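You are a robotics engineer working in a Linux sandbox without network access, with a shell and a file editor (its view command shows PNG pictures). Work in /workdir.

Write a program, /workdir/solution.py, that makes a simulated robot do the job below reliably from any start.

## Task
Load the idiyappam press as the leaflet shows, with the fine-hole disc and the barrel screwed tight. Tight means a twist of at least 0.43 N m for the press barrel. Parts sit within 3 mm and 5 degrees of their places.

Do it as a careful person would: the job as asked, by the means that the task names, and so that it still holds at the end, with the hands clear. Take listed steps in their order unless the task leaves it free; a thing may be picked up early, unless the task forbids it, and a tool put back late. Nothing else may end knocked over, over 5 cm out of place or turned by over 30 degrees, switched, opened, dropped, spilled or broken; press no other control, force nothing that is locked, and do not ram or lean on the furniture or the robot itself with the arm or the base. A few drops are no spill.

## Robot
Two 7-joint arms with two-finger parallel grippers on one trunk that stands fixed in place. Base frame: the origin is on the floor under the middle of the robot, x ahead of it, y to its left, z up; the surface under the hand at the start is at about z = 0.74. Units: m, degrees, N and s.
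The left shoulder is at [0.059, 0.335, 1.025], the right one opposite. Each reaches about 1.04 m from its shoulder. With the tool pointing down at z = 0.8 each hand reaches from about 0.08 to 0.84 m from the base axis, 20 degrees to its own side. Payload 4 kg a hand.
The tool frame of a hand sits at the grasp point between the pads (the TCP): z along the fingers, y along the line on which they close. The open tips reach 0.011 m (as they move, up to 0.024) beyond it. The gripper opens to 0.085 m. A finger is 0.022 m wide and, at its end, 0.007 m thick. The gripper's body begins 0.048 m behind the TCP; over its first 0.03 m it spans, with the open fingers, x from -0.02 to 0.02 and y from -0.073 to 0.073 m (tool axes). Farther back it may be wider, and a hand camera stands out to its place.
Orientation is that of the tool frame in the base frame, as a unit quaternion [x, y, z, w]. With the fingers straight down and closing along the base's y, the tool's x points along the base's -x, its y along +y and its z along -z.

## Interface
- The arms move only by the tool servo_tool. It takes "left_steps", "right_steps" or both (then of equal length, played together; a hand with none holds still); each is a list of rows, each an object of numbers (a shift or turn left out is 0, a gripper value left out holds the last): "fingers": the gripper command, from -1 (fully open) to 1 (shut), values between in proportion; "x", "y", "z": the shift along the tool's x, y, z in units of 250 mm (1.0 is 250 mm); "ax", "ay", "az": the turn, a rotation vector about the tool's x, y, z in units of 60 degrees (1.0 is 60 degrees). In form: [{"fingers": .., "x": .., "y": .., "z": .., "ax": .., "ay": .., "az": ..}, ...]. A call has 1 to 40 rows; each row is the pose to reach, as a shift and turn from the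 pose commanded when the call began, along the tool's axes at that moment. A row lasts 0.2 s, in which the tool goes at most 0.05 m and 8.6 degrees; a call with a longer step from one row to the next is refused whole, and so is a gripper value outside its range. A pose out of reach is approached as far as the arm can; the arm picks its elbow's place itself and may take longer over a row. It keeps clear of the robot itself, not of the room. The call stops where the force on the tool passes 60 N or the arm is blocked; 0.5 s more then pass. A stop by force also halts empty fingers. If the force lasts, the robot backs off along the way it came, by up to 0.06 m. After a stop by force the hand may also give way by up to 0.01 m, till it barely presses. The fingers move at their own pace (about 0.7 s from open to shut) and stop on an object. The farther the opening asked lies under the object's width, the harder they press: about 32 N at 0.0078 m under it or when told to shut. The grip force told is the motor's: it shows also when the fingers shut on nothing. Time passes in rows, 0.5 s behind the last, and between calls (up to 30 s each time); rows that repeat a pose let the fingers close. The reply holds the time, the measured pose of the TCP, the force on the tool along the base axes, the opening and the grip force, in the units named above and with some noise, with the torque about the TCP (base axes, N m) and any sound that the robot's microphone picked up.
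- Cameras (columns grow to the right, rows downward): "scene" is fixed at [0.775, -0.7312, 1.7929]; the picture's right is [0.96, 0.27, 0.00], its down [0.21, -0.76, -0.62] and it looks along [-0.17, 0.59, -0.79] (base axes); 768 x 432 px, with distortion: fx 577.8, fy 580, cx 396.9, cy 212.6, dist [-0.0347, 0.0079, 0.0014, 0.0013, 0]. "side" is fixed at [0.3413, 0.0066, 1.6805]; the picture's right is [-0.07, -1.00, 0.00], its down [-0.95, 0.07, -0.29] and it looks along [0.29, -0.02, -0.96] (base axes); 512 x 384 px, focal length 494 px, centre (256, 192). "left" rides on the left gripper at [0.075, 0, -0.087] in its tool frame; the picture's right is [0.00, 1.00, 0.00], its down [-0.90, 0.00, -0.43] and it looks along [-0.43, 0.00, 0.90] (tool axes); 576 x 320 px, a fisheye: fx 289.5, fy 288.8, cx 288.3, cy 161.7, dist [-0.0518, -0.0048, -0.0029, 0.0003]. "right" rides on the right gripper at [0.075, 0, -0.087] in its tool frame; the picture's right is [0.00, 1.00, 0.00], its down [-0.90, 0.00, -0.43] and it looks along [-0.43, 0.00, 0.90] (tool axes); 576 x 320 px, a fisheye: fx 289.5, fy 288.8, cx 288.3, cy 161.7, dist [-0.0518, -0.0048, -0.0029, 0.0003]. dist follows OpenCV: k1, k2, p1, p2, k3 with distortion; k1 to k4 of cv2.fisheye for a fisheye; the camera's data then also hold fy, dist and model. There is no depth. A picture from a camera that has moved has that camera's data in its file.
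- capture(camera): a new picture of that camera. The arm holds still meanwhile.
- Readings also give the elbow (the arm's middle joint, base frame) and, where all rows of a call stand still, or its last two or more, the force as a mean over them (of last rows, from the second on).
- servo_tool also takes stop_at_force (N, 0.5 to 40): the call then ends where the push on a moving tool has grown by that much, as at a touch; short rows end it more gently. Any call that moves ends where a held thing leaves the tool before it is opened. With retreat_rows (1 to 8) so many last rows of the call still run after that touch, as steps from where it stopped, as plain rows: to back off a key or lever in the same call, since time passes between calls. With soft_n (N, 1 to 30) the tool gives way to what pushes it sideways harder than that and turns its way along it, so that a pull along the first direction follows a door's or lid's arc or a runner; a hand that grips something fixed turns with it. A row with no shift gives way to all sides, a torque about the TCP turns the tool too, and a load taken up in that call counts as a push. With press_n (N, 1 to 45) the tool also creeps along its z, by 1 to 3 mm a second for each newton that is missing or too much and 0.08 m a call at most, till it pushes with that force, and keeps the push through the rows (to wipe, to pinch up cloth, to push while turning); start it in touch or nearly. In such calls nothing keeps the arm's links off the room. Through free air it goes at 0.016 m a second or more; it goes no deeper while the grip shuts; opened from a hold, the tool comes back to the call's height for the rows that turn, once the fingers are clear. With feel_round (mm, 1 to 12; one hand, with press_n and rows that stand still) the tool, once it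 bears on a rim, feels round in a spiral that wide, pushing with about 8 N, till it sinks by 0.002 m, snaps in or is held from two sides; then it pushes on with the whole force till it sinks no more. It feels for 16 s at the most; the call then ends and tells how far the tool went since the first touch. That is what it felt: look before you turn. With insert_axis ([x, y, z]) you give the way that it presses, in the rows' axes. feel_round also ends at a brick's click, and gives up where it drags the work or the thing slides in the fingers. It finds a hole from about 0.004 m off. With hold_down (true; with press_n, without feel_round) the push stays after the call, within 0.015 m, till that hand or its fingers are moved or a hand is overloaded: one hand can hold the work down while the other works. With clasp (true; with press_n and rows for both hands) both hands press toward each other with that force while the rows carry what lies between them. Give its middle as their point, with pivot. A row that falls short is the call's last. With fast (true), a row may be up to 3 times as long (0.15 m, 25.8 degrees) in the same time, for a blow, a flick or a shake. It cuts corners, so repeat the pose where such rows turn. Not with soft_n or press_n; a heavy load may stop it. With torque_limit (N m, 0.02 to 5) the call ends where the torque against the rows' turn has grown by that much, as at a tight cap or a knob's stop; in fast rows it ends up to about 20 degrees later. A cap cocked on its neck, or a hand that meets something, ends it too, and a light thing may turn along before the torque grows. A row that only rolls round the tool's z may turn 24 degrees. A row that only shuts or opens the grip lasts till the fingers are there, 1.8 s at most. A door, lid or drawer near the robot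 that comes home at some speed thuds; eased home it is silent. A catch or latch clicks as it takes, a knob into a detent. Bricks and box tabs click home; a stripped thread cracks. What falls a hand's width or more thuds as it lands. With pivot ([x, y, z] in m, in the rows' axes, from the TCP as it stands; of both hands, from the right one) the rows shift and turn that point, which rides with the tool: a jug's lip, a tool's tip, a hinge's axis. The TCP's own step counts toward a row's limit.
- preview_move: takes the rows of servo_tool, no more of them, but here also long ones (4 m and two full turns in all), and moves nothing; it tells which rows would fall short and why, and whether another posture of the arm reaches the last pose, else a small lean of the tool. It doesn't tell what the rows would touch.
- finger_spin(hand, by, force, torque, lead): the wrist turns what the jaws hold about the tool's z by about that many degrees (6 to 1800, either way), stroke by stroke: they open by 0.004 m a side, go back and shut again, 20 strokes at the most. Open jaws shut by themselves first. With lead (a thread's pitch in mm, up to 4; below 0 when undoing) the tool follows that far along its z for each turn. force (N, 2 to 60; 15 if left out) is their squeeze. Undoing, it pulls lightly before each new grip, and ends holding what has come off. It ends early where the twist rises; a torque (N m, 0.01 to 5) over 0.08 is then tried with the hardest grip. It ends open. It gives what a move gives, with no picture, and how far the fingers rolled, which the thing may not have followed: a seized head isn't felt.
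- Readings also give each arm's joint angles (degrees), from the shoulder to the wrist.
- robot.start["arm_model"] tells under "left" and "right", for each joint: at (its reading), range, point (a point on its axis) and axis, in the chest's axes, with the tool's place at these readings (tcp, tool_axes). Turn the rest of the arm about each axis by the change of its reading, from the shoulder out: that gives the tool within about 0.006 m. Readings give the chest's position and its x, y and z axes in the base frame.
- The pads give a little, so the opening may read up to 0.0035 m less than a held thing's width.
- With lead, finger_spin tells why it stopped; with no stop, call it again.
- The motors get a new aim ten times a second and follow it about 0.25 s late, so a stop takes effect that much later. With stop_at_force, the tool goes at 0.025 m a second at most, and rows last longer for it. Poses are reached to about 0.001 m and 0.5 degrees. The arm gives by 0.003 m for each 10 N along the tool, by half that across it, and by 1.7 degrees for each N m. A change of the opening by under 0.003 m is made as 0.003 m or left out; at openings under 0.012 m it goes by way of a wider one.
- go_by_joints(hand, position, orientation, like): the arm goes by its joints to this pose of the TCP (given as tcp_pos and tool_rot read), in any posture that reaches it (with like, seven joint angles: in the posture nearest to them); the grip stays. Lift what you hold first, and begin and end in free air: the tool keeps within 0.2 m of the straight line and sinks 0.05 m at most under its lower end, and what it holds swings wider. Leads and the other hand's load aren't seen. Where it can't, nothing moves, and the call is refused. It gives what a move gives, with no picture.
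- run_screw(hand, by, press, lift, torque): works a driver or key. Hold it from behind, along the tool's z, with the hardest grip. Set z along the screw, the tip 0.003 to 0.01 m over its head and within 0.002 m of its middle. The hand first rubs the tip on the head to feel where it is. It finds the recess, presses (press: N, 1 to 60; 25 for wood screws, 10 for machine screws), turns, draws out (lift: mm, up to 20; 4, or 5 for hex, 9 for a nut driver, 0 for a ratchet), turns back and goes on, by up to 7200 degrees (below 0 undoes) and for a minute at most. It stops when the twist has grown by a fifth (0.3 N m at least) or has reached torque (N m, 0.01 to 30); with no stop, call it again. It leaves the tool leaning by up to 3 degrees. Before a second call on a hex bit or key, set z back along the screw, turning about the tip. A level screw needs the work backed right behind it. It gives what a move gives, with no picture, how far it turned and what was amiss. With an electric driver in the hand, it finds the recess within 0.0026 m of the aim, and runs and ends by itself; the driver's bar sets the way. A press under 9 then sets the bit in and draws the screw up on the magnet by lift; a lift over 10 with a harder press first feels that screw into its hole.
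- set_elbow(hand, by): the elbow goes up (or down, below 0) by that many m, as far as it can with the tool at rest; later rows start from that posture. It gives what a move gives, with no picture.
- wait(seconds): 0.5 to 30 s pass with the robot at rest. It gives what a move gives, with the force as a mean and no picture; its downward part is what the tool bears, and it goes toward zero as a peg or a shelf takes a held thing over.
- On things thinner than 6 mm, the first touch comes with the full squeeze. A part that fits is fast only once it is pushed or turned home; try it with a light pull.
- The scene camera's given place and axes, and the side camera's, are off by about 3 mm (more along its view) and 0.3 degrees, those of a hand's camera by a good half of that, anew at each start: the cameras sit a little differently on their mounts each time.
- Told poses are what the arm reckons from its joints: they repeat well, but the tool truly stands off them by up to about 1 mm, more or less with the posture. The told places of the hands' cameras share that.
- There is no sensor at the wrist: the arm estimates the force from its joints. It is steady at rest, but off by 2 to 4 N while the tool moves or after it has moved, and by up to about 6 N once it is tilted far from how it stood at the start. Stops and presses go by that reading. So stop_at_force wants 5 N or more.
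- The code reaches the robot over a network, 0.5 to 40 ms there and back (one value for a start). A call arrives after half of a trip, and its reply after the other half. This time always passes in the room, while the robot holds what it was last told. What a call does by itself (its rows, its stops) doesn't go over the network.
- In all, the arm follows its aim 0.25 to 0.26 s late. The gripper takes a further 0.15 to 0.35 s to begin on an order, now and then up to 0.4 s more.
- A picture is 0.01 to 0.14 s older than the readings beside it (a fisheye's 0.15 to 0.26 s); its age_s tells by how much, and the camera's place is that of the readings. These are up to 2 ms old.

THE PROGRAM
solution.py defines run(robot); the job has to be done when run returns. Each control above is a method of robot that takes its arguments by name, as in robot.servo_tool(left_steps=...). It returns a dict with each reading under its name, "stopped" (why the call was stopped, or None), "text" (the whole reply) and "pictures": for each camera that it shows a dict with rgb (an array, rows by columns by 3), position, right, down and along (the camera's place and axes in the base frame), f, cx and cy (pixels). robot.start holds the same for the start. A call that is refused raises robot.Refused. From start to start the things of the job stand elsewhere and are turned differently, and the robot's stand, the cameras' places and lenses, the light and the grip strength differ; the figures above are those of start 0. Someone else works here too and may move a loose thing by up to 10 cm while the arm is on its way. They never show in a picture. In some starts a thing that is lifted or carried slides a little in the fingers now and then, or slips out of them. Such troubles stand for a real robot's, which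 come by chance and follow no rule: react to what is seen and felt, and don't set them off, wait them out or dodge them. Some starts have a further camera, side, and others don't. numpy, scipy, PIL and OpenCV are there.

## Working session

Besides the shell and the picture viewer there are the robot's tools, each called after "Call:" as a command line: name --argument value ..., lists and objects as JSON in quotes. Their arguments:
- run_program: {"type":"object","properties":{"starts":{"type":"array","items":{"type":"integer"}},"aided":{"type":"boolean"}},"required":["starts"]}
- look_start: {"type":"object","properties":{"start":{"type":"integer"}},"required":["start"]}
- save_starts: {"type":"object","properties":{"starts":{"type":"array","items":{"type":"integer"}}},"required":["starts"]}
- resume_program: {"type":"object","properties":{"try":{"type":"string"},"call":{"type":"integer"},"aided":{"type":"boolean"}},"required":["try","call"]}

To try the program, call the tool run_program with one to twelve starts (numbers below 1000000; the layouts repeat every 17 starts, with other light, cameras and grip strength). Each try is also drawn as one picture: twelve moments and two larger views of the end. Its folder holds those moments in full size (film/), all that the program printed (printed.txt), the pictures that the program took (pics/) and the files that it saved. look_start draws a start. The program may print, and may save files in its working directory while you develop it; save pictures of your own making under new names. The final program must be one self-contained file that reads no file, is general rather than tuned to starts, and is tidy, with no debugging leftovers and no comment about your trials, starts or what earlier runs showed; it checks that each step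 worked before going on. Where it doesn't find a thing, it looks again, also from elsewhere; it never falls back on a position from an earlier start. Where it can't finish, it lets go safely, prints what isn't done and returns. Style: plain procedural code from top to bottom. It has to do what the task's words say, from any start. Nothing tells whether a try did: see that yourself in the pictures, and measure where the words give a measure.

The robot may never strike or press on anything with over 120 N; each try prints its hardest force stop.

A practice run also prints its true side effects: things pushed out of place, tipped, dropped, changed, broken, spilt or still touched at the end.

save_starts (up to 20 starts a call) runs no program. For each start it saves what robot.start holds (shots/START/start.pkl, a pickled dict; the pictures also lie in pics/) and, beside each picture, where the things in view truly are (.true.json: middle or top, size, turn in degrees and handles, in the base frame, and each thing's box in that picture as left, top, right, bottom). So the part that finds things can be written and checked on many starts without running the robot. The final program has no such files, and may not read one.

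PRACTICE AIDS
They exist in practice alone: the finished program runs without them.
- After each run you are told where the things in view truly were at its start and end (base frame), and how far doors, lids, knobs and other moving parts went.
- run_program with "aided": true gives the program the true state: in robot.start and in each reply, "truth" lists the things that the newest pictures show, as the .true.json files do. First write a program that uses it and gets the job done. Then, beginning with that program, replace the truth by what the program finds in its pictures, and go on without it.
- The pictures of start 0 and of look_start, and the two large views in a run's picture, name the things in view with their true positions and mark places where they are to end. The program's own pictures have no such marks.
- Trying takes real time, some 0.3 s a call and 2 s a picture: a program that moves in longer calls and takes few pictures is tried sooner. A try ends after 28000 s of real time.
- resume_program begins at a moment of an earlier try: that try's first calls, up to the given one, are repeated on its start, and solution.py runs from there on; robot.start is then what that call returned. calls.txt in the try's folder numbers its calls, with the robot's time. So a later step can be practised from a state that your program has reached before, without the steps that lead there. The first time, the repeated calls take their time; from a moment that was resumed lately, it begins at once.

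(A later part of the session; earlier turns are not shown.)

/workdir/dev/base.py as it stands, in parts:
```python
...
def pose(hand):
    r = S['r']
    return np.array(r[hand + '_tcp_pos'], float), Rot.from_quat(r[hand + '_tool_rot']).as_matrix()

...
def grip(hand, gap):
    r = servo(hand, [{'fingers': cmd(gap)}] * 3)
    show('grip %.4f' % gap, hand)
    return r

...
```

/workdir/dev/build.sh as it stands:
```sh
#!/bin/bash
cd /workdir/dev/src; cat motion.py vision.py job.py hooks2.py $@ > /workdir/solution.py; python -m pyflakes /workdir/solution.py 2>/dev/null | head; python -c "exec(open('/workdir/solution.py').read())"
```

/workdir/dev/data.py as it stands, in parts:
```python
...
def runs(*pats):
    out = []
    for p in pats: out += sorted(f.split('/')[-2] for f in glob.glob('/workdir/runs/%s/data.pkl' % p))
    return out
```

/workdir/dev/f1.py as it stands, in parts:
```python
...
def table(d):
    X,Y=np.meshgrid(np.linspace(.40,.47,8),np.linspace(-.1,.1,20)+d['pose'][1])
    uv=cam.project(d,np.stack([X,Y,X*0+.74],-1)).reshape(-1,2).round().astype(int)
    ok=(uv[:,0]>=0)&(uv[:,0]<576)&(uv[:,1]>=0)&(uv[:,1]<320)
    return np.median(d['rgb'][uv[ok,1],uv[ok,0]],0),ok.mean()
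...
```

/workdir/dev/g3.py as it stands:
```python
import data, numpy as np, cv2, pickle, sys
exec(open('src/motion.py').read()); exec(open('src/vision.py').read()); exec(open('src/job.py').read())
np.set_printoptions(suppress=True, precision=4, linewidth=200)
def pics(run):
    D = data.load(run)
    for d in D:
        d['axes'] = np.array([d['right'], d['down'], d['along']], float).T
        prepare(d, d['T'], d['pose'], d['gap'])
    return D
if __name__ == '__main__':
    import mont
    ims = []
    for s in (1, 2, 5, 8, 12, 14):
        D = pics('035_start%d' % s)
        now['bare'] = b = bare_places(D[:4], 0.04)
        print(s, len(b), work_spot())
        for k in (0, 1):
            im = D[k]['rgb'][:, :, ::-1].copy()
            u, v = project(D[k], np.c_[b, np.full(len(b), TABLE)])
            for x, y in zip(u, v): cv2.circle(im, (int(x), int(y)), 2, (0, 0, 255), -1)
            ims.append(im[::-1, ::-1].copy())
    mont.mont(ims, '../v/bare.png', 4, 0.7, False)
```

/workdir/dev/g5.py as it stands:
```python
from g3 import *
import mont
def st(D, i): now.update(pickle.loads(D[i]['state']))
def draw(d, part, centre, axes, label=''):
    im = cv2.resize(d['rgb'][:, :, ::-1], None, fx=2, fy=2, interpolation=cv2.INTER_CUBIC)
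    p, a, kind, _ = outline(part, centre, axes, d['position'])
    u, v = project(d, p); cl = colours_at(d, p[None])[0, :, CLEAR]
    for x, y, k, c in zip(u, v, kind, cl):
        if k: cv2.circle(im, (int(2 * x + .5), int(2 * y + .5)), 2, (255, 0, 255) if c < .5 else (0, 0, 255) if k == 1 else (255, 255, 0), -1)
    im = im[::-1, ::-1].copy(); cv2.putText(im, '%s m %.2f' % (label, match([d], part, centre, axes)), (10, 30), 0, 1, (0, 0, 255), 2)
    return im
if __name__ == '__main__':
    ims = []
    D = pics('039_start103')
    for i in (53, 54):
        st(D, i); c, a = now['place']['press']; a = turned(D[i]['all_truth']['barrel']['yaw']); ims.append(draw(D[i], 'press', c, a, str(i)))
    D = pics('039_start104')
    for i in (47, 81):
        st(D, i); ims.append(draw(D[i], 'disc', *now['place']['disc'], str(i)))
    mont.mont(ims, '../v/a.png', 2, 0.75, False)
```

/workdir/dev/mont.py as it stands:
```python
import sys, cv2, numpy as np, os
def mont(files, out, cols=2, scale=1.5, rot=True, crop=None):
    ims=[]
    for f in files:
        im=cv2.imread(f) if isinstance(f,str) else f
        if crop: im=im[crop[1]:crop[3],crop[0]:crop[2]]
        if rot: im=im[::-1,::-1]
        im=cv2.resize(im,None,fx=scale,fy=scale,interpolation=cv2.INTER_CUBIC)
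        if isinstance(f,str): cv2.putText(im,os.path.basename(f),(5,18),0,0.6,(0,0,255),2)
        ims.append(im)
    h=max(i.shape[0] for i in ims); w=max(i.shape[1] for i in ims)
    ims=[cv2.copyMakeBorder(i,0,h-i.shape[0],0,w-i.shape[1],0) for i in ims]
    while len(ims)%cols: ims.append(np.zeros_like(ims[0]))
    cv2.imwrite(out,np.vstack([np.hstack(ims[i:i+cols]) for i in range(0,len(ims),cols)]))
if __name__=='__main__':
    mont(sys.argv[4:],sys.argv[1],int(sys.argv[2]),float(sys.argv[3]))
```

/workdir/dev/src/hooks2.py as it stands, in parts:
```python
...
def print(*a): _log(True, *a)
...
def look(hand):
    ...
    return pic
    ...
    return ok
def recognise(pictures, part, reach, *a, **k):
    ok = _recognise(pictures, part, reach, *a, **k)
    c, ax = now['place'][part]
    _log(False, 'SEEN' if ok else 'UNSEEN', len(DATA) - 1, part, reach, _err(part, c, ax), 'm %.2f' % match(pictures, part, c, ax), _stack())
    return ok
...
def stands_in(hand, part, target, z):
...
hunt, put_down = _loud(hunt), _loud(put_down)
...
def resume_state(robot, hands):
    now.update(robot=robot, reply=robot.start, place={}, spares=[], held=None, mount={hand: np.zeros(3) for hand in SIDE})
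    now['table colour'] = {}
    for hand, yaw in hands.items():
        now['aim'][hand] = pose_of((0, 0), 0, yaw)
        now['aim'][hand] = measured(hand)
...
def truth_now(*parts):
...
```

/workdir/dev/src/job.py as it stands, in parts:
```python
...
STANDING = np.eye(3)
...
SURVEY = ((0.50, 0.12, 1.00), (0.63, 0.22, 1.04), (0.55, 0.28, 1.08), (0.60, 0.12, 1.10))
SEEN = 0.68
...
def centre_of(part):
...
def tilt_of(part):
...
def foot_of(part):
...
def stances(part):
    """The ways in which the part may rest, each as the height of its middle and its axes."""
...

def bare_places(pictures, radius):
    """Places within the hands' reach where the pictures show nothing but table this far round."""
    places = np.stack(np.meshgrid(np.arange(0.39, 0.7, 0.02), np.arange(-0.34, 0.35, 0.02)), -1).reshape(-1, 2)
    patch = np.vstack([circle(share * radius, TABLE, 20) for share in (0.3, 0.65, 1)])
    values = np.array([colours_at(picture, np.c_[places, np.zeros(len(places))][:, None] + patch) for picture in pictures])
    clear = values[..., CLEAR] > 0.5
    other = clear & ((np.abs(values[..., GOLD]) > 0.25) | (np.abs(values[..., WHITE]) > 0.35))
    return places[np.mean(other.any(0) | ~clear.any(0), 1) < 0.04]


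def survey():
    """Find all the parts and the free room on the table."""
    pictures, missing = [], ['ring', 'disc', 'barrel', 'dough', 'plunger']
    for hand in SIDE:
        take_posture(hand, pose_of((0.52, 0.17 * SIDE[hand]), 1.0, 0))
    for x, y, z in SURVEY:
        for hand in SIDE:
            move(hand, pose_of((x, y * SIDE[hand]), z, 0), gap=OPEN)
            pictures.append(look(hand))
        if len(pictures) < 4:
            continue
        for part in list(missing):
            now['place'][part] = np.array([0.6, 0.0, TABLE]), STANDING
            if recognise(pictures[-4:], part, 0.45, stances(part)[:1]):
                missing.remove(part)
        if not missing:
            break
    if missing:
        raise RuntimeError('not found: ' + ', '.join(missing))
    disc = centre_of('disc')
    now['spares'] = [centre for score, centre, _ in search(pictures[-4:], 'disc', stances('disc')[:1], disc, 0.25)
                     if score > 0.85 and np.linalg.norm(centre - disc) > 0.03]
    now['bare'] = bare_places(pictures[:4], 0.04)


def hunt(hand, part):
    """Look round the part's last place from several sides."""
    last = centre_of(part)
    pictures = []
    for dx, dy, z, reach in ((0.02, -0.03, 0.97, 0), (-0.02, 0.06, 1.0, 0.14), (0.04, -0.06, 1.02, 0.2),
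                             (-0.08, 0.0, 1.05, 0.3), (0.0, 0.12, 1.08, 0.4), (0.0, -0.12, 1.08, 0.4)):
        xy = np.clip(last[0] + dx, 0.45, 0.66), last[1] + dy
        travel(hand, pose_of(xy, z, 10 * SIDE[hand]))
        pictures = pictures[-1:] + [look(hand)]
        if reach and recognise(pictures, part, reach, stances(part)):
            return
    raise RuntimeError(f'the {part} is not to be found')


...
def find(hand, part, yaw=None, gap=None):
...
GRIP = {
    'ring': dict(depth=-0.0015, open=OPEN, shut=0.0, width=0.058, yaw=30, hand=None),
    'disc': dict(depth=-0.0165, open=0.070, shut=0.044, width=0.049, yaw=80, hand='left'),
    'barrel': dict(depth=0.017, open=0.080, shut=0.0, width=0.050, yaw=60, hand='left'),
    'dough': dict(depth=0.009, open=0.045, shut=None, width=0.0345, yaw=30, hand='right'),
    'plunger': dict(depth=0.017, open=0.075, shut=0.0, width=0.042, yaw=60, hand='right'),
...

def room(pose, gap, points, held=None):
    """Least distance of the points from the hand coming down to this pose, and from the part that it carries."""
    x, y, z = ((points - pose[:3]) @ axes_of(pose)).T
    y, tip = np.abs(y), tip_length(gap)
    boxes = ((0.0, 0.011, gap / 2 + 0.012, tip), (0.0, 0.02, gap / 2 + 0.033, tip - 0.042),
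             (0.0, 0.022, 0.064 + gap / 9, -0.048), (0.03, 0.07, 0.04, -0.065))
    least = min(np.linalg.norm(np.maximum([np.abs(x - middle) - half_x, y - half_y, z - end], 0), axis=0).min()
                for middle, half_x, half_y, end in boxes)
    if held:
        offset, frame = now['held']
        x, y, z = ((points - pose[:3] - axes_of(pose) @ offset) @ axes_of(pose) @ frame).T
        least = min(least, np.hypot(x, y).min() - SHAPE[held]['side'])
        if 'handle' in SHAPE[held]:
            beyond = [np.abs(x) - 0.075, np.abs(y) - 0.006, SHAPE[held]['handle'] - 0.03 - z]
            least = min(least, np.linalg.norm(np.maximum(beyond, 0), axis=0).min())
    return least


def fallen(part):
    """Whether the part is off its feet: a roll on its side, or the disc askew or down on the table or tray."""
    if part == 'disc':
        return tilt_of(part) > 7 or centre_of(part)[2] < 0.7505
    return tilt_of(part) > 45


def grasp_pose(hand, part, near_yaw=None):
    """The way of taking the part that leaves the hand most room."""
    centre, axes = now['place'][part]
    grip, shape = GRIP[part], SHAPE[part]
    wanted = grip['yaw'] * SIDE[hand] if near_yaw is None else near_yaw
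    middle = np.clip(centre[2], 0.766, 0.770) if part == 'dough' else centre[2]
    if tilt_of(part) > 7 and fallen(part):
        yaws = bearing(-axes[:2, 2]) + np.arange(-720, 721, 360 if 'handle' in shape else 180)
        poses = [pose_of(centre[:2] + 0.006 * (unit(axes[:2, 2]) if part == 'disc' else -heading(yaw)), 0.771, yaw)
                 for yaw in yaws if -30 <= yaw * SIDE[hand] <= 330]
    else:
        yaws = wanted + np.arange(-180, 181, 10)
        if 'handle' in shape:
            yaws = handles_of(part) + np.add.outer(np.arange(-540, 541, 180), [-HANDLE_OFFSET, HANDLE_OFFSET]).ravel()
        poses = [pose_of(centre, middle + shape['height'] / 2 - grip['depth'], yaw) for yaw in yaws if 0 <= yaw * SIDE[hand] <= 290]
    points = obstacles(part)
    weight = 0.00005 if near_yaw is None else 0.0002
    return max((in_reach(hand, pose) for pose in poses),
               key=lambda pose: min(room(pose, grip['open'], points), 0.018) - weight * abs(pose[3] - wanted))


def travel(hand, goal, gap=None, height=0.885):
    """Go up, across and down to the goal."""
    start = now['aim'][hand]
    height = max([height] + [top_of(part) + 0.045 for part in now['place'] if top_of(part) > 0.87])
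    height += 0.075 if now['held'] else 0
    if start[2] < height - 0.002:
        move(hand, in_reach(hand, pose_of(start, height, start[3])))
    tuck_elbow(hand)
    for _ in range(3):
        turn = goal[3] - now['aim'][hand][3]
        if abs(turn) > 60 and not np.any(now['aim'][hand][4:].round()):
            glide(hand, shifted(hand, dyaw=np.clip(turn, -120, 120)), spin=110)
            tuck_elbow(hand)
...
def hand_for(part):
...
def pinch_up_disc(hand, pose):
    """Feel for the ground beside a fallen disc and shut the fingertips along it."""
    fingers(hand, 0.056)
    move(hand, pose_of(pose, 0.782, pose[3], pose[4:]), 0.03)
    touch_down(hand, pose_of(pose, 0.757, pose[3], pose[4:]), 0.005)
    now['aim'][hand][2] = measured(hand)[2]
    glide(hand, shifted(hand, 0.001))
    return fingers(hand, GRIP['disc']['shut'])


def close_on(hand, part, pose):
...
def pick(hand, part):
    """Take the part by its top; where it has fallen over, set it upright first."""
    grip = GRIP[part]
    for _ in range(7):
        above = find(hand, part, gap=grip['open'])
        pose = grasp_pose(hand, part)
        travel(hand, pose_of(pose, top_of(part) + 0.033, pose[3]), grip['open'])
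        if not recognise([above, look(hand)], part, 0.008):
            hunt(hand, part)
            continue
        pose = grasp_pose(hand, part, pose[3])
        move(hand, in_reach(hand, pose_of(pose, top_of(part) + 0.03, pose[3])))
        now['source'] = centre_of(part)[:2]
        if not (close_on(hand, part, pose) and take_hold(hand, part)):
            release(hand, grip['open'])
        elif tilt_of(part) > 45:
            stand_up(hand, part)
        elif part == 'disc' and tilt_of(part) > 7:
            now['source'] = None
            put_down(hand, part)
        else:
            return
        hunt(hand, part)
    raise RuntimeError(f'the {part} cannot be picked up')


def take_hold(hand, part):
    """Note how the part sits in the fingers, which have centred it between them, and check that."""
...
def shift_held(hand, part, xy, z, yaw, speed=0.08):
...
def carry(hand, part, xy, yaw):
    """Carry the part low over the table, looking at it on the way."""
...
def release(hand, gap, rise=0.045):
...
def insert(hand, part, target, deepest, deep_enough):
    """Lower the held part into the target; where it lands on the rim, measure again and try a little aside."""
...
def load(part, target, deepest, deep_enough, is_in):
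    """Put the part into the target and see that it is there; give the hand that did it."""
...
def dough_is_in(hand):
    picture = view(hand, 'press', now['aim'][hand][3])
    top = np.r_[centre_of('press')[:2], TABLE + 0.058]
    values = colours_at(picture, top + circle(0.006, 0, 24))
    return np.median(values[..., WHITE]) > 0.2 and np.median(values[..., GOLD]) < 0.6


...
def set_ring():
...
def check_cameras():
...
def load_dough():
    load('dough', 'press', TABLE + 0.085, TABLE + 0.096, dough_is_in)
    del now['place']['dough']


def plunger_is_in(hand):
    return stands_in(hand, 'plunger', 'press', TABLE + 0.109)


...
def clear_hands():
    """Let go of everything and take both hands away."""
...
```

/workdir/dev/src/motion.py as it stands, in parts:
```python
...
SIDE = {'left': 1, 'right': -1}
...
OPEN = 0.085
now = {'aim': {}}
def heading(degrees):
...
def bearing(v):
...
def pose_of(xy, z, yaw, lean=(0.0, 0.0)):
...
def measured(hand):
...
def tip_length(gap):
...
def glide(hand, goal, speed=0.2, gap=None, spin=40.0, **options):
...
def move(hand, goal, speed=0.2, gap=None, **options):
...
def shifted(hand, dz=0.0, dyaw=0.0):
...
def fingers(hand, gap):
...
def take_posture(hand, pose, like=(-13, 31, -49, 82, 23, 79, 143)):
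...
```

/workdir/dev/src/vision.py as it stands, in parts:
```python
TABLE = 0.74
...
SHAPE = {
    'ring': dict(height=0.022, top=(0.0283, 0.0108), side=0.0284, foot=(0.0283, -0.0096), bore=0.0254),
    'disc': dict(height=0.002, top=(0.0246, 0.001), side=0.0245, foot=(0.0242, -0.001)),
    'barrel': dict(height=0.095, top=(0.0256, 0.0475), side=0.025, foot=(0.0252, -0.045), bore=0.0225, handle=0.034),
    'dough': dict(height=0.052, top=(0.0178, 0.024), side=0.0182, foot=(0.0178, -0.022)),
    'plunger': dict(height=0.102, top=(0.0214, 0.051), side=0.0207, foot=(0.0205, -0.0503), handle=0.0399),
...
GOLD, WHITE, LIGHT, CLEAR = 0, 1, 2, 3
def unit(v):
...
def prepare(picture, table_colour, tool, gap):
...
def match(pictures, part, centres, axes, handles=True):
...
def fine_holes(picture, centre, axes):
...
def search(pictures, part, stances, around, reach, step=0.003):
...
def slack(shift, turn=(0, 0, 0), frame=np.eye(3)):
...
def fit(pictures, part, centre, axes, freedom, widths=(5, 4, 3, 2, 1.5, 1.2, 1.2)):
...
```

View /workdir/v/a.png

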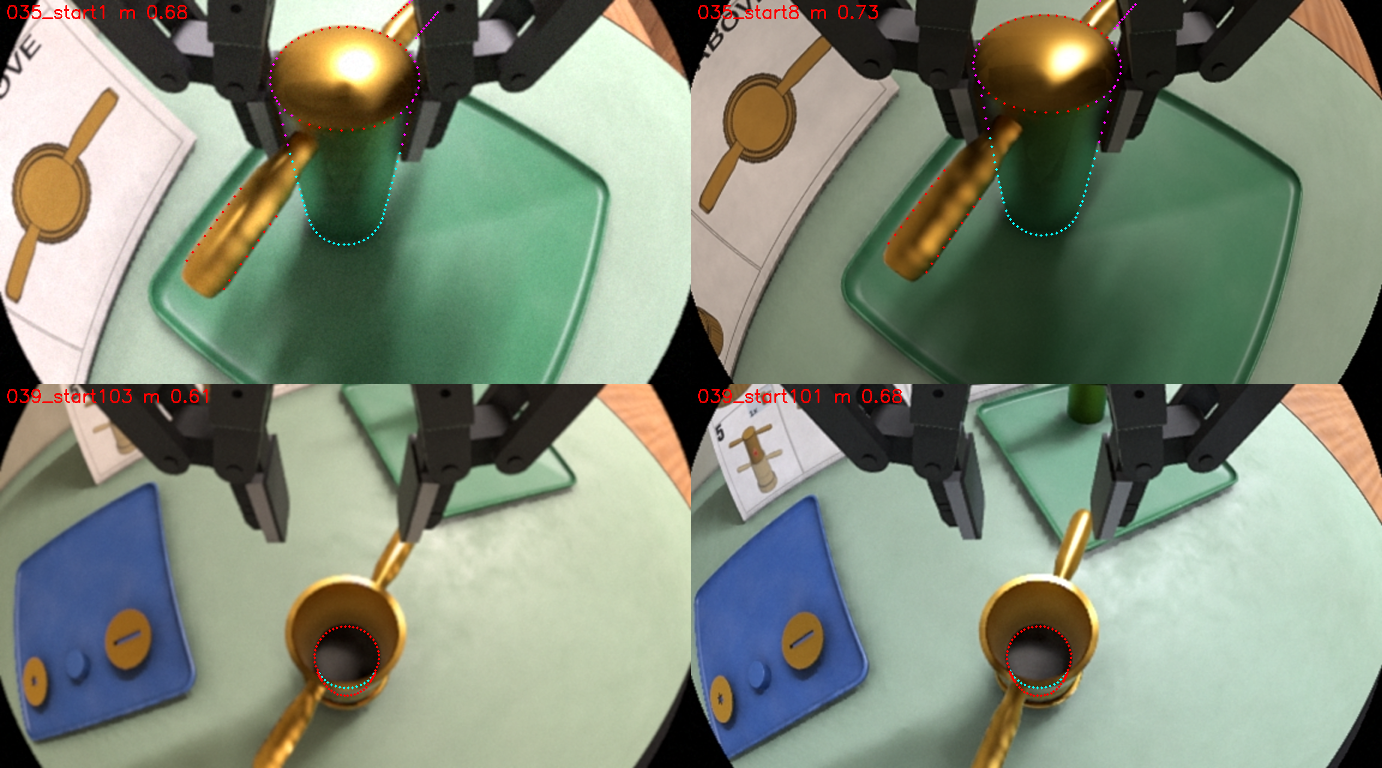

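```bash
cd /workdir/dev; python - <<'E'
p='src/job.py'; s=open(p).read()
old=s[s.index("def recognise("):s.index("def bare_places(")]
new='''def fallen(part):
    """Whether the part is off its feet: a roll on its side, or the disc askew or down on the table or tray."""
    if part == 'disc':
        return tilt_of(part) > 7 or centre_of(part)[2] < 0.7505
    return tilt_of(part) > 45


def fine_disc(pictures, discs, close):
    """Of the discs seen, the one with the fine holes, as a list of one or none; the others are noted as spares."""
    def holes(disc):
        doubt = sum(np.linalg.norm((disc[1] - plain)[:2]) < 0.02 for plain in now['plain'])
        return np.mean([fine_holes(picture, *disc[1:]) for picture in pictures]) - (0 if close else 0.1 * doubt)
    best = max(discs, key=holes)
    if close and holes(best) < 0.17:
        now['plain'].append(best[1])
        return []
    others = now['spares'] + [centre for score, centre, _ in discs if score > 0.85]
    now['spares'] = [centre for centre in others if np.linalg.norm((centre - best[1])[:2]) > 0.02]
    return [best]


def recognise(pictures, part, reach, ways=None, rise=0.003):
    """Update the part's place from the pictures; tell whether it was seen within reach of its last place."""
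    last_centre, last_axes = now['place'][part]
    ways = ways or [(last_centre[2], last_axes)]
    others = [centre_of(other)[:2] for other in now['place'] if other not in (part, 'ring') and reach > 0.05]
    tip = 5 if part == 'disc' and len(pictures) == 2 and (len(ways) > 1 or fallen(part)) else 0
    found = []
    for _, centre, axes in search(pictures, part, ways, last_centre, reach)[:8]:
        twist = 5 if 'handle' in SHAPE[part] or axes[2, 2] < 0.5 else 0
        centre, axes = fit(pictures, part, centre, axes, slack((0.01, 0.01, rise), (tip, tip, twist)))
        score = match(pictures, part, centre, axes)
        if score > SEEN and all(np.linalg.norm(centre[:2] - xy) > 0.02 for xy in others):
            found.append((score, centre, axes))
    if found and part == 'disc':
        found = fine_disc(pictures, found, reach < 0.05)
    if found:
        now['place'][part] = max(found, key=lambda item: item[0])[1:]
        now['pictures'] = pictures
    return bool(found)


'''
s=s.replace(old,new)
old=s[s.index("def fallen(part):", s.index("def room(")):s.index("def grasp_pose(")]
s=s[:s.index("def fallen(part):", s.index("def room("))]+s[s.index("def grasp_pose("):]
old=s[s.index("def survey("):s.index("def hunt(")]
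new='''def survey():
    """Find all the parts and the free room on the table."""
    pictures, parts = [], ('plunger', 'barrel', 'dough', 'ring', 'disc')
    for hand in SIDE:
        take_posture(hand, pose_of((0.52, 0.17 * SIDE[hand]), 1.0, 0))
    for x, y, z in SURVEY:
        for hand in SIDE:
            move(hand, pose_of((x, y * SIDE[hand]), z, 0), gap=OPEN)
            pictures.append(look(hand))
        for part in parts:
            if len(pictures) >= 4 and part not in now['place']:
                now['place'][part] = np.array([0.6, 0.0, TABLE]), STANDING
                if not recognise(pictures[-4:], part, 0.45, stances(part)[:1]):
                    del now['place'][part]
        if len(now['place']) == len(parts):
            now['bare'] = bare_places(pictures[:4], 0.04)
            return
    raise RuntimeError('not found: ' + ', '.join(part for part in parts if part not in now['place']))


'''
s=s.replace(old,new)
s=s.replace("place={}, spares=[], held=None,","place={}, spares=[], plain=[], held=None,")
s=s.replace("return np.median(values[..., WHITE]) > 0.2 and np.median(values[..., GOLD]) < 0.6","return np.median(values[..., WHITE]) > -0.1 and np.median(values[..., GOLD]) < 0.55")
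s=s.replace("stands_in(hand, 'plunger', 'press', TABLE + 0.109)","stands_in(hand, 'plunger', 'press', TABLE + 0.1065)")
s=s.replace("'dough': dict(depth=0.009,","'dough': dict(depth=0.0075,")
s=s.replace("load('dough', 'press', TABLE + 0.085, TABLE + 0.096, dough_is_in)","load('dough', 'press', TABLE + 0.078, TABLE + 0.096, dough_is_in)")
# flat disc: closing line along the nearest tray rim
s=s.replace("""    else:
        yaws = wanted + np.arange(-180, 181, 10)
        if 'handle' in shape:""","""    else:
        yaws = wanted + np.arange(-180, 181, 10)
        if fallen(part) and near_yaw is None:
            yaws = bearing(towards_free_room(centre[:2])) + 45 * now['misses'] + np.arange(-720, 721, 180)
        if 'handle' in shape:""")
s=s.replace("""def grasp_pose(""","""def towards_free_room(xy):
    offsets = now['bare'] - xy
    return np.exp(-np.linalg.norm(offsets, axis=1) / 0.02) @ unit(offsets)


def grasp_pose(""")
s=s.replace("""    for _ in range(7):
        above = find(hand, part, gap=grip['open'])""","""    now['misses'] = 0
    for _ in range(8):
        above = find(hand, part, gap=grip['open'])""")
s=s.replace("""take_hold(hand, part)):
            release(hand, grip['open'])""","""take_hold(hand, part)):
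            now['misses'] += 1
            release(hand, grip['open'])""")
s=s.replace("place={}, spares=[], plain=[], held=None,","place={}, spares=[], plain=[], misses=0, held=None,")
s=s.replace("""    now['aim'][hand][2] = measured(hand)[2]
    glide(hand, shifted(hand, 0.001))
    return fingers(hand, GRIP['disc']['shut'])""","""    now['aim'][hand][2] = measured(hand)[2]
    if now['aim'][hand][2] - tip_length(0.056) > centre_of('disc')[2] + 0.005:
        return 0.0
    glide(hand, shifted(hand, 0.001))
    return fingers(hand, GRIP['disc']['shut'])""")
s=s.replace("move(hand, pose_of(pose, 0.782, pose[3], pose[4:]), 0.03)\n    touch_down","touch_down")
open(p,'w').write(s)
p='src/hooks2.py'; s=open(p).read()
s=s.replace("spares=[], held=None,","spares=[], plain=[], misses=0, held=None,")
open(p,'w').write(s)
E
cat > src/exp.py <<'E'
import os
def experiment(robot):
    rng = np.random.default_rng(int.from_bytes(os.urandom(4), 'little'))
    resume_state(robot, {})
    survey(); set_ring(); check_cameras()
    for part in PARTS:
        try:
            hand = hand_for(part); pick(hand, part)
            goal = np.array([0.46, 0.13 * SIDE[hand]])
            xy = foot_of(part)[:2] + (goal - foot_of(part)[:2]) * rng.uniform(0.15, 0.95)
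            yaw = SIDE[hand] * rng.uniform(0, 200) if part != 'disc' else now['aim'][hand][3]
            if not carry(hand, part, xy, yaw): print('real slip')
            if part != 'disc':
                p = now['aim'][hand].copy(); p[4:] = -42 * heading(yaw); p[2] -= 0.008 if part == 'dough' else 0.025; move(hand, p, 0.05)
            fingers(hand, GRIP[part]['width'] + 0.02); now['held'] = None
            p = now['aim'][hand].copy(); p[2] += 0.07; move(hand, p, 0.05); p[4:] = 0; move(hand, p)
            put_down(hand, part); print('== DROPPED', truth_now(part))
            hunt(hand, part); print('seen', centre_of(part), round(tilt_of(part)))
            pick(hand, part); shift_held(hand, part, foot_of(part)[:2], 0.77, now['aim'][hand][3])
            print('== PICKED', truth_now(part), round(now['reply']['clock']))
            now['source'] = None; put_down(hand, part)
        except (RuntimeError, robot.Refused) as e:
            print('== FAILED', part, e); clear_hands()
PARTS = ['disc', 'dough']
E
./build.sh exp.py; python - <<'E'
import sys; sys.path.insert(0,'/workdir/dev')
import os; os.chdir('/workdir/dev')
from g5 import *
for run in data.runs('035_*','039_*'):
    D = data.load(run)[:4]
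    for d in D: d['axes'] = np.array([d['right'], d['down'], d['along']], float).T; prepare(d, d['T'], d['pose'], d['gap'])
    now.update(place={}, spares=[], plain=[]); out=[]
    for part in ('plunger', 'barrel', 'dough', 'ring', 'disc'):
        now['place'][part] = np.array([0.6, 0.0, TABLE]), STANDING
        ok = recognise(D, part, 0.45, stances(part)[:1])
        out.append('%s %d %.1f m%.2f' % (part[:2], ok, 1000*np.linalg.norm((centre_of(part)-D[3]['all_truth'][part]['centre'])[:2]), match(D, part, *now['place'][part])))
    print(run, ' | '.join(out), len(now['spares']), np.round([np.mean([fine_holes(p, c, STANDING) for p in D]) for c in [centre_of('disc')]+now['spares']],2))
E
```

```text
035_start1 pl 1 1.6 m0.87 | ba 1 0.6 m0.86 | do 1 1.5 m0.79 | ri 1 1.4 m0.93 | di 1 0.3 m1.00 4 [0.19 0.11 0.12 0.12 0.12]
035_start12 pl 1 2.2 m0.74 | ba 1 2.6 m0.85 | do 1 2.6 m0.91 | ri 1 2.8 m0.97 | di 1 2.7 m1.00 4 [0.27 0.11 0.13 0.13 0.11]
035_start13 pl 1 1.2 m0.81 | ba 1 1.5 m0.83 | do 1 1.0 m0.89 | ri 1 0.7 m0.95 | di 1 1.8 m1.00 3 [0.27 0.16 0.24 0.2 ]
035_start14 pl 1 1.5 m0.88 | ba 1 3.2 m0.74 | do 1 1.8 m0.90 | ri 1 2.3 m1.00 | di 1 2.8 m1.00 4 [0.27 0.15 0.18 0.18 0.15]
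035_start16 pl 1 2.4 m0.85 | ba 1 2.4 m0.86 | do 1 1.5 m0.90 | ri 1 0.2 m0.99 | di 1 0.2 m1.00 2 [0.32 0.14 0.1 ]
035_start2 pl 1 2.2 m0.87 | ba 1 2.4 m0.77 | do 1 0.8 m0.88 | ri 1 0.5 m0.99 | di 1 2.6 m1.00 3 [0.37 0.15 0.19 0.15]
035_start3 pl 1 4.9 m0.81 | ba 1 0.8 m0.88 | do 1 4.0 m0.85 | ri 1 1.3 m0.99 | di 1 0.9 m1.00 4 [0.21 0.14 0.14 0.14 0.14]
035_start4 pl 1 1.1 m0.81 | ba 1 0.8 m0.90 | do 1 1.0 m0.93 | ri 1 0.5 m0.96 | di 1 1.1 m1.00 4 [0.27 0.12 0.13 0.13 0.13]
035_start5 pl 1 3.6 m0.82 | ba 1 1.7 m0.88 | do 1 2.7 m0.86 | ri 1 3.4 m0.93 | di 1 2.3 m1.00 3 [0.27 0.12 0.12 0.12]
035_start6 pl 1 3.6 m0.85 | ba 1 2.3 m0.85 | do 1 2.4 m0.93 | ri 1 1.7 m0.99 | di 1 1.2 m1.00 3 [0.21 0.14 0.13 0.13]
035_start8 pl 1 4.9 m0.81 | ba 1 1.2 m0.88 | do 1 3.3 m0.92 | ri 1 1.1 m0.99 | di 1 3.1 m1.00 3 [0.36 0.14 0.09 0.09]
035_start9 pl 1 2.3 m0.86 | ba 1 2.1 m0.81 | do 1 2.4 m0.95 | ri 1 4.3 m0.99 | di 1 2.8 m1.00 4 [0.36 0.19 0.28 0.27 0.19]
039_start100 pl 1 2.1 m0.85 | ba 1 3.6 m0.73 | do 1 2.2 m0.93 | ri 1 1.2 m0.97 | di 1 3.1 m1.00 3 [0.25 0.14 0.17 0.14]
039_start101 pl 1 3.0 m0.87 | ba 1 3.2 m0.82 | do 1 2.5 m0.86 | ri 1 2.3 m0.97 | di 1 1.3 m1.00 3 [0.3  0.11 0.11 0.11]
039_start102 pl 1 4.5 m0.84 | ba 1 3.8 m0.84 | do 1 2.0 m0.91 | ri 1 4.6 m0.98 | di 1 2.0 m1.00 3 [0.25 0.11 0.14 0.14]
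039_start103 pl 1 1.7 m0.86 | ba 1 1.7 m0.87 | do 1 0.7 m0.88 | ri 1 0.7 m0.96 | di 1 1.9 m1.00 4 [0.21 0.08 0.13 0.13 0.08]
039_start104 pl 1 3.6 m0.80 | ba 1 0.5 m0.75 | do 1 2.5 m0.91 | ri 1 2.0 m0.99 | di 1 1.1 m1.00 4 [0.33 0.1  0.17 0.18 0.18]
039_start105 pl 1 2.1 m0.87 | ba 1 2.5 m0.89 | do 1 1.9 m0.95 | ri 1 1.6 m0.98 | di 1 1.8 m1.00 3 [0.34 0.15 0.14 0.14]
```

```bash
cd /workdir/dev; python - <<'E'
p='src/job.py'; s=open(p).read()
old=s[s.index("def fine_disc("):s.index("def recognise(")]
new='''def fine_disc(pictures, discs, close):
    """Of the discs seen, the one with the fine holes, as a list of one or none; the others are noted as spares."""
    def holes(disc):
        doubts = sum(np.linalg.norm((disc[1] - plain)[:2]) < 0.02 for plain in now['plain'])
        return np.mean([fine_holes(picture, *disc[1:]) for picture in pictures]) - (0 if close else 0.1 * doubts)
    best = max(discs, key=holes)
    if holes(best) < (0.17 if close else 0.1):
        now['plain'] += [best[1]] if close else []
        return []
    others = now['spares'] + [centre for score, centre, _ in discs if score > 0.85]
    now['spares'] = [centre for centre in others if np.linalg.norm((centre - best[1])[:2]) > 0.02]
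    now['plain'] += now['spares'] if close else []
    return [best]


'''
s=s.replace(old,new)
open(p,'w').write(s)
E
./build.sh exp.py
```

```text
(no output)
```

Call:
run_program --starts '[100,106,107,108,109,110]' --aided true

```text
start 100: the program ran to its end; ended at 405 s after 302 calls; force stops 0; side effects: none; picture: runs/040_start100/film.png
truly, at the start (base frame, m): press ring middle [0.684, 0.081, 0.751], turned -100.0 degrees; fine-hole disc middle [0.645, 0.326, 0.757], turned -95.0 degrees; dough roll middle [0.642, -0.075, 0.77], turned -87.0 degrees; press plunger middle [0.744, -0.11, 0.795], turned -87.0 degrees; press barrel middle [0.749, 0.317, 0.791], turned -95.0 degrees; star disc middle [0.651, 0.396, 0.757], turned -95.0 degrees; slot disc middle [0.639, 0.257, 0.757], turned -95.0 degrees; blue tray middle [0.699, 0.322, 0.748], turned -95.0 degrees; green tray middle [0.699, -0.112, 0.745], turned -87.0 degrees
truly, at the end (base frame, m): press ring middle [0.451, -0.002, 0.751], turned -100.0 degrees; fine-hole disc middle [0.531, 0.299, 0.741], turned -91.0 degrees; dough roll middle [0.41, -0.237, 0.766], turned 141.0 degrees; press plunger middle [0.744, -0.11, 0.795], turned -87.0 degrees; press barrel middle [0.749, 0.317, 0.791], turned -95.0 degrees; slot disc middle [0.639, 0.257, 0.757], turned -95.0 degrees; green tray middle [0.699, -0.112, 0.745], turned -87.0 degrees; star disc middle [0.651, 0.396, 0.757], turned -95.0 degrees; blue tray middle [0.699, 0.322, 0.748], turned -95.0 degrees
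 128.4 call 95 put_down left disc from experiment
== DROPPED [('disc', [0.554, 0.23, 0.741], -92.0, 0)]
 131.0 call 98 hunt left disc from experiment
seen [0.5529 0.2305 0.7433] 7
 139.0 call 107 hunt left disc from pick<experiment
 149.4 call 118 pinch_up_disc left from close_on<pick<experiment
== PICKED [('disc', [0.553, 0.304, 0.771], -91.0, 0)] 160
 159.9 call 127 put_down left disc from experiment
LOST 53 dough gap 0.0355 {'centre': [0.554, -0.102, 0.791], 'tilt': 1}
real slip
 254.0 call 201 put_down right dough from experiment
== DROPPED [('dough', [0.545, -0.109, 0.759], 132.0, 86)]
 256.6 call 204 hunt right dough from experiment
seen [ 0.5431 -0.1091  0.7641] 90
 294.6 call 234 stand_up right dough from pick<experiment
 327.5 call 243 hunt right dough from pick<experiment
== PICKED [('dough', [0.41, -0.237, 0.796], 141.0, 180)] 398
 397.9 call 298 put_down right dough from experiment
END 405 s, 302 calls, 68 pictures

start 106: the program ran to its end; ended at 234 s after 192 calls; force stops 0; side effects: none; picture: runs/040_start106/film.png
truly, at the start (base frame, m): press ring middle [0.645, 0.004, 0.751], turned -89.0 degrees; fine-hole disc middle [0.602, 0.178, 0.757], turned -80.0 degrees; dough roll middle [0.603, -0.19, 0.77], turned -88.0 degrees; press plunger middle [0.704, -0.226, 0.795], turned -88.0 degrees; press barrel middle [0.705, 0.195, 0.791], turned -80.0 degrees; star disc middle [0.59, 0.247, 0.757], turned -80.0 degrees; green tray middle [0.659, -0.228, 0.745], turned -88.0 degrees; slot disc middle [0.614, 0.109, 0.757], turned -80.0 degrees; blue tray middle [0.656, 0.187, 0.748], turned -80.0 degrees
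truly, at the end (base frame, m): press ring middle [0.451, -0.001, 0.751], turned -90.0 degrees; fine-hole disc middle [0.508, 0.16, 0.741], turned -81.0 degrees; dough roll middle [0.46, -0.324, 0.759], turned 76.0 degrees; press plunger middle [0.704, -0.226, 0.795], turned -88.0 degrees; press barrel middle [0.705, 0.195, 0.791], turned -80.0 degrees; star disc middle [0.59, 0.246, 0.757], turned -80.0 degrees; green tray middle [0.659, -0.228, 0.745], turned -88.0 degrees; blue tray middle [0.656, 0.187, 0.748], turned -80.0 degrees; slot disc middle [0.614, 0.108, 0.757], turned -80.0 degrees
 106.8 call 85 put_down left disc from experiment
== DROPPED [('disc', [0.561, 0.167, 0.75], -80.0, 12)]
 109.6 call 88 hunt left disc from experiment
seen [0.5601 0.1684 0.7486] 11
 118.2 call 98 pinch_up_disc left from close_on<pick<experiment
 129.9 call 104 put_down left disc from pick<experiment
 140.0 call 114 hunt left disc from pick<experiment
 149.1 call 125 pinch_up_disc left from close_on<pick<experiment
== PICKED [('disc', [0.508, 0.16, 0.772], -81.0, 1)] 159
 159.4 call 134 put_down left disc from experiment
 204.3 call 174 put_down right dough from experiment
== DROPPED [('dough', [0.46, -0.324, 0.759], 76.0, 94)]
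 207.4 call 177 hunt right dough from experiment
== FAILED dough the dough is not to be found
END 234 s, 192 calls, 57 pictures

start 107: the program ran to its end; ended at 316 s after 244 calls; force stops 0; side effects: none; picture: runs/040_start107/film.png
truly, at the start (base frame, m): press ring middle [0.645, 0.0, 0.751], turned -82.0 degrees; fine-hole disc middle [0.596, 0.191, 0.757], turned -76.0 degrees; dough roll middle [0.612, -0.196, 0.77], turned -88.0 degrees; press plunger middle [0.714, -0.232, 0.795], turned -88.0 degrees; press barrel middle [0.698, 0.216, 0.791], turned -76.0 degrees; star disc middle [0.579, 0.259, 0.757], turned -76.0 degrees; slot disc middle [0.613, 0.123, 0.757], turned -76.0 degrees; green tray middle [0.669, -0.234, 0.745], turned -88.0 degrees; blue tray middle [0.649, 0.204, 0.748], turned -76.0 degrees; leaflet middle [0.914, -0.016, 0.873], turned -89.0 degrees
truly, at the end (base frame, m): press ring middle [0.45, -0.001, 0.751], turned -78.0 degrees; fine-hole disc middle [0.485, 0.14, 0.741], turned -71.0 degrees; dough roll middle [0.411, -0.243, 0.766], turned -165.0 degrees; press plunger middle [0.714, -0.232, 0.795], turned -88.0 degrees; press barrel middle [0.698, 0.216, 0.791], turned -76.0 degrees; green tray middle [0.669, -0.234, 0.745], turned -88.0 degrees; star disc middle [0.579, 0.259, 0.757], turned -76.0 degrees; blue tray middle [0.649, 0.204, 0.748], turned -76.0 degrees; slot disc middle [0.613, 0.123, 0.757], turned -76.0 degrees
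    33.4 L shift_held<carry<set_ring<experiment [0.6431 0.0036 0.7883] [30.  0.  0.] err [-0.7  0.1  0.6] [-0.2  0.2 -0.2] gap 0.0415 1.9 F [2.3, -1.7, 1.0] Mz -0.19 E [0.39 0.15 1.22] [ 30  63   3  49  -3  68 123]  STOP stopped in row 5 (left hand): the held thing left the tool; the commanded pose is now the measured one 
LOST 7 ring gap 0.0415 {'centre': [0.642, 0.005, 0.751], 'tilt': 0}
  33.4 call 24 put_down left ring from set_ring<experiment
 121.8 call 104 put_down left disc from experiment
== DROPPED [('disc', [0.485, 0.14, 0.741], -72.0, 0)]
 124.8 call 107 hunt left disc from experiment
seen [0.4852 0.1405 0.7381] 8
 133.8 call 117 pinch_up_disc left from close_on<pick<experiment
== PICKED [('disc', [0.485, 0.14, 0.773], -72.0, 0)] 144
 143.9 call 126 put_down left disc from experiment
 204.9 call 173 put_down right dough from experiment
== DROPPED [('dough', [0.632, -0.225, 0.763], -39.0, 94)]
 207.7 call 176 hunt right dough from experiment
seen [ 0.6296 -0.2252  0.7661] 90
 242.2 call 203 stand_up right dough from pick<experiment
 282.1 call 212 hunt right dough from pick<experiment
== PICKED [('dough', [0.41, -0.243, 0.798], -165.0, 1)] 310
 309.7 call 240 put_down right dough from experiment
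END 316 s, 244 calls, 59 pictures

start 108: the program ran to its end; ended at 356 s after 312 calls; force stops 0; side effects: none; picture: runs/040_start108/film.png
truly, at the start (base frame, m): press ring middle [0.711, -0.038, 0.751], turned -109.0 degrees; fine-hole disc middle [0.649, 0.216, 0.757], turned -105.0 degrees; dough roll middle [0.668, -0.18, 0.77], turned -93.0 degrees; press plunger middle [0.765, -0.226, 0.795], turned -93.0 degrees; press barrel middle [0.751, 0.189, 0.791], turned -105.0 degrees; slot disc middle [0.631, 0.149, 0.757], turned -105.0 degrees; star disc middle [0.668, 0.284, 0.757], turned -105.0 degrees; blue tray middle [0.703, 0.202, 0.748], turned -105.0 degrees; green tray middle [0.72, -0.223, 0.745], turned -93.0 degrees
truly, at the end (base frame, m): press ring middle [0.452, -0.002, 0.751], turned -109.0 degrees; fine-hole disc middle [0.489, 0.142, 0.741], turned -102.0 degrees; dough roll middle [0.58, -0.175, 0.759], turned 169.0 degrees; press plunger middle [0.765, -0.226, 0.795], turned -93.0 degrees; press barrel middle [0.751, 0.189, 0.791], turned -105.0 degrees; star disc middle [0.668, 0.284, 0.757], turned -105.0 degrees; slot disc middle [0.631, 0.149, 0.757], turned -105.0 degrees; blue tray middle [0.703, 0.202, 0.748], turned -105.0 degrees; green tray middle [0.72, -0.223, 0.745], turned -93.0 degrees
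 125.1 call 109 put_down left disc from experiment
== DROPPED [('disc', [0.488, 0.142, 0.741], -102.0, 0)]
 128.1 call 112 hunt left disc from experiment
seen [0.4863 0.1414 0.7423] 9
 136.3 call 122 pinch_up_disc left from close_on<pick<experiment
== PICKED [('disc', [0.489, 0.142, 0.773], -102.0, 0)] 146
 146.0 call 131 put_down left disc from experiment
LOST 51 dough gap 0.0348 {'centre': [0.586, -0.16, 0.791], 'tilt': 1}
real slip
 191.2 call 170 put_down right dough from experiment
== DROPPED [('dough', [0.58, -0.175, 0.759], 169.0, 94)]
 194.2 call 173 hunt right dough from experiment
seen [ 0.5799 -0.1762  0.7625] 90
 210.4 call 187 hunt right dough from pick<experiment
 228.8 call 203 hunt right dough from pick<experiment
 247.0 call 219 hunt right dough from pick<experiment
 265.6 call 235 hunt right dough from pick<experiment
 285.2 call 252 hunt right dough from pick<experiment
 303.4 call 268 hunt right dough from pick<experiment
 321.6 call 284 hunt right dough from pick<experiment
 340.4 call 300 hunt right dough from pick<experiment
== FAILED dough the dough cannot be picked up
END 356 s, 312 calls, 104 pictures

start 109: the program ran to its end; ended at 600 s after 440 calls; force stops 0; side effects: none; picture: runs/040_start109/film.png
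truly, at the start (base frame, m): press ring middle [0.577, -0.037, 0.751], turned -115.0 degrees; fine-hole disc middle [0.556, 0.187, 0.757], turned -87.0 degrees; dough roll middle [0.564, -0.188, 0.77], turned -100.0 degrees; press plunger middle [0.656, -0.244, 0.795], turned -100.0 degrees; press barrel middle [0.66, 0.192, 0.791], turned -87.0 degrees; green tray middle [0.612, -0.237, 0.745], turned -100.0 degrees; slot disc middle [0.559, 0.117, 0.757], turned -87.0 degrees; star disc middle [0.552, 0.257, 0.757], turned -87.0 degrees; blue tray middle [0.61, 0.19, 0.748], turned -87.0 degrees; leaflet middle [0.87, -0.032, 0.873], turned -91.0 degrees
truly, at the end (base frame, m): press ring middle [0.452, -0.001, 0.751], turned -111.0 degrees; fine-hole disc middle [0.448, 0.16, 0.741], turned -93.0 degrees; dough roll middle [0.409, -0.22, 0.766], turned 177.0 degrees; press plunger middle [0.611, -0.237, 0.765], turned -100.0 degrees; press barrel middle [0.659, 0.192, 0.791], turned -87.0 degrees; green tray middle [0.612, -0.237, 0.745], turned -100.0 degrees; star disc middle [0.551, 0.257, 0.757], turned -87.0 degrees; blue tray middle [0.61, 0.19, 0.748], turned -87.0 degrees; slot disc middle [0.558, 0.117, 0.757], turned -87.0 degrees
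  99.9 call 85 put_down left disc from experiment
== DROPPED [('disc', [0.51, 0.162, 0.751], -91.0, 14)]
 102.9 call 88 hunt left disc from experiment
seen [0.5121 0.1621 0.7453] 12
 111.1 call 98 pinch_up_disc left from close_on<pick<experiment
 122.6 call 104 put_down left disc from pick<experiment
 132.7 call 114 hunt left disc from pick<experiment
 141.7 call 125 pinch_up_disc left from close_on<pick<experiment
== PICKED [('disc', [0.448, 0.16, 0.773], -93.0, 0)] 152
 151.8 call 134 put_down left disc from experiment
 209.8 call 180 put_down right dough from experiment
== DROPPED [('dough', [0.533, -0.165, 0.763], 162.0, 94)]
 212.4 call 183 hunt right dough from experiment
seen [ 0.5306 -0.166   0.7661] 90
 285.0 call 237 stand_up right dough from pick<experiment
LOST 54 dough gap 0.0352 {'centre': [0.458, -0.238, 0.759], 'tilt': 94}
 313.8 call 245 hunt right dough from pick<experiment
 398.3 call 306 stand_up right dough from pick<experiment
LOST 64 dough gap 0.0352 {'centre': [0.442, -0.228, 0.759], 'tilt': 86}
 426.9 call 314 hunt right dough from pick<experiment
 494.5 call 367 stand_up right dough from pick<experiment
   507.0 R stand_up<pick<experiment [ 0.41 -0.22  0.83] [-100.    13.    73.9] err [-0.2 -0.1 -0.1] [-0.2 -0.1 -0.3] gap 0.0352 0.0 F [1.2, -0.1, 2.6] Mz -0.76 E [ 0.39 -0.5   1.22] [-27  62   7 122 109 -79   5]   ['heard: thud']
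LOST 70 dough gap 0.0352 {'centre': [0.412, -0.212, 0.766], 'tilt': 180}
 521.8 call 375 hunt right dough from pick<experiment
== PICKED [('dough', [0.412, -0.212, 0.795], 177.0, 179)] 590
 590.2 call 430 put_down right dough from experiment
END 600 s, 440 calls, 80 pictures

start 110: the program ran to its end; ended at 288 s after 233 calls; force stops 0; side effects: none; picture: runs/040_start110/film.png
truly, at the start (base frame, m): press ring middle [0.66, -0.072, 0.751], turned -95.0 degrees; fine-hole disc middle [0.59, 0.14, 0.757], turned -97.0 degrees; dough roll middle [0.603, -0.249, 0.77], turned -91.0 degrees; press plunger middle [0.702, -0.29, 0.795], turned -91.0 degrees; press barrel middle [0.694, 0.128, 0.791], turned -97.0 degrees; star disc middle [0.598, 0.21, 0.757], turned -97.0 degrees; slot disc middle [0.581, 0.071, 0.757], turned -97.0 degrees; blue tray middle [0.644, 0.134, 0.748], turned -97.0 degrees; green tray middle [0.657, -0.29, 0.745], turned -91.0 degrees
truly, at the end (base frame, m): press ring middle [0.452, -0.003, 0.751], turned -89.0 degrees; fine-hole disc middle [0.492, 0.14, 0.741], turned -93.0 degrees; dough roll middle [0.413, -0.233, 0.769], turned 112.0 degrees; press plunger middle [0.702, -0.29, 0.795], turned -91.0 degrees; press barrel middle [0.694, 0.128, 0.791], turned -97.0 degrees; star disc middle [0.598, 0.21, 0.757], turned -97.0 degrees; green tray middle [0.657, -0.29, 0.745], turned -91.0 degrees; slot disc middle [0.581, 0.071, 0.757], turned -97.0 degrees; blue tray middle [0.644, 0.134, 0.748], turned -97.0 degrees
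  28.0 call 18 hunt right ring from pick<set_ring<experiment
 121.4 call 106 put_down left disc from experiment
== DROPPED [('disc', [0.483, 0.132, 0.741], -93.0, 0)]
 124.5 call 109 hunt left disc from experiment
seen [0.4806 0.1332 0.7432] 9
 133.8 call 120 pinch_up_disc left from close_on<pick<experiment
== PICKED [('disc', [0.483, 0.132, 0.772], -93.0, 0)] 144
 144.4 call 129 put_down left disc from experiment
 190.8 call 171 put_down right dough from experiment
== DROPPED [('dough', [0.53, -0.218, 0.764], -70.0, 71)]
 193.4 call 174 hunt right dough from experiment
seen [ 0.5296 -0.2166  0.7656] 90
 219.2 call 197 stand_up right dough from pick<experiment
 252.1 call 206 hunt right dough from pick<experiment
 266.4 call 218 hunt right dough from find<pick<experiment
== FAILED dough the dough is not to be found
END 288 s, 233 calls, 68 pictures
```

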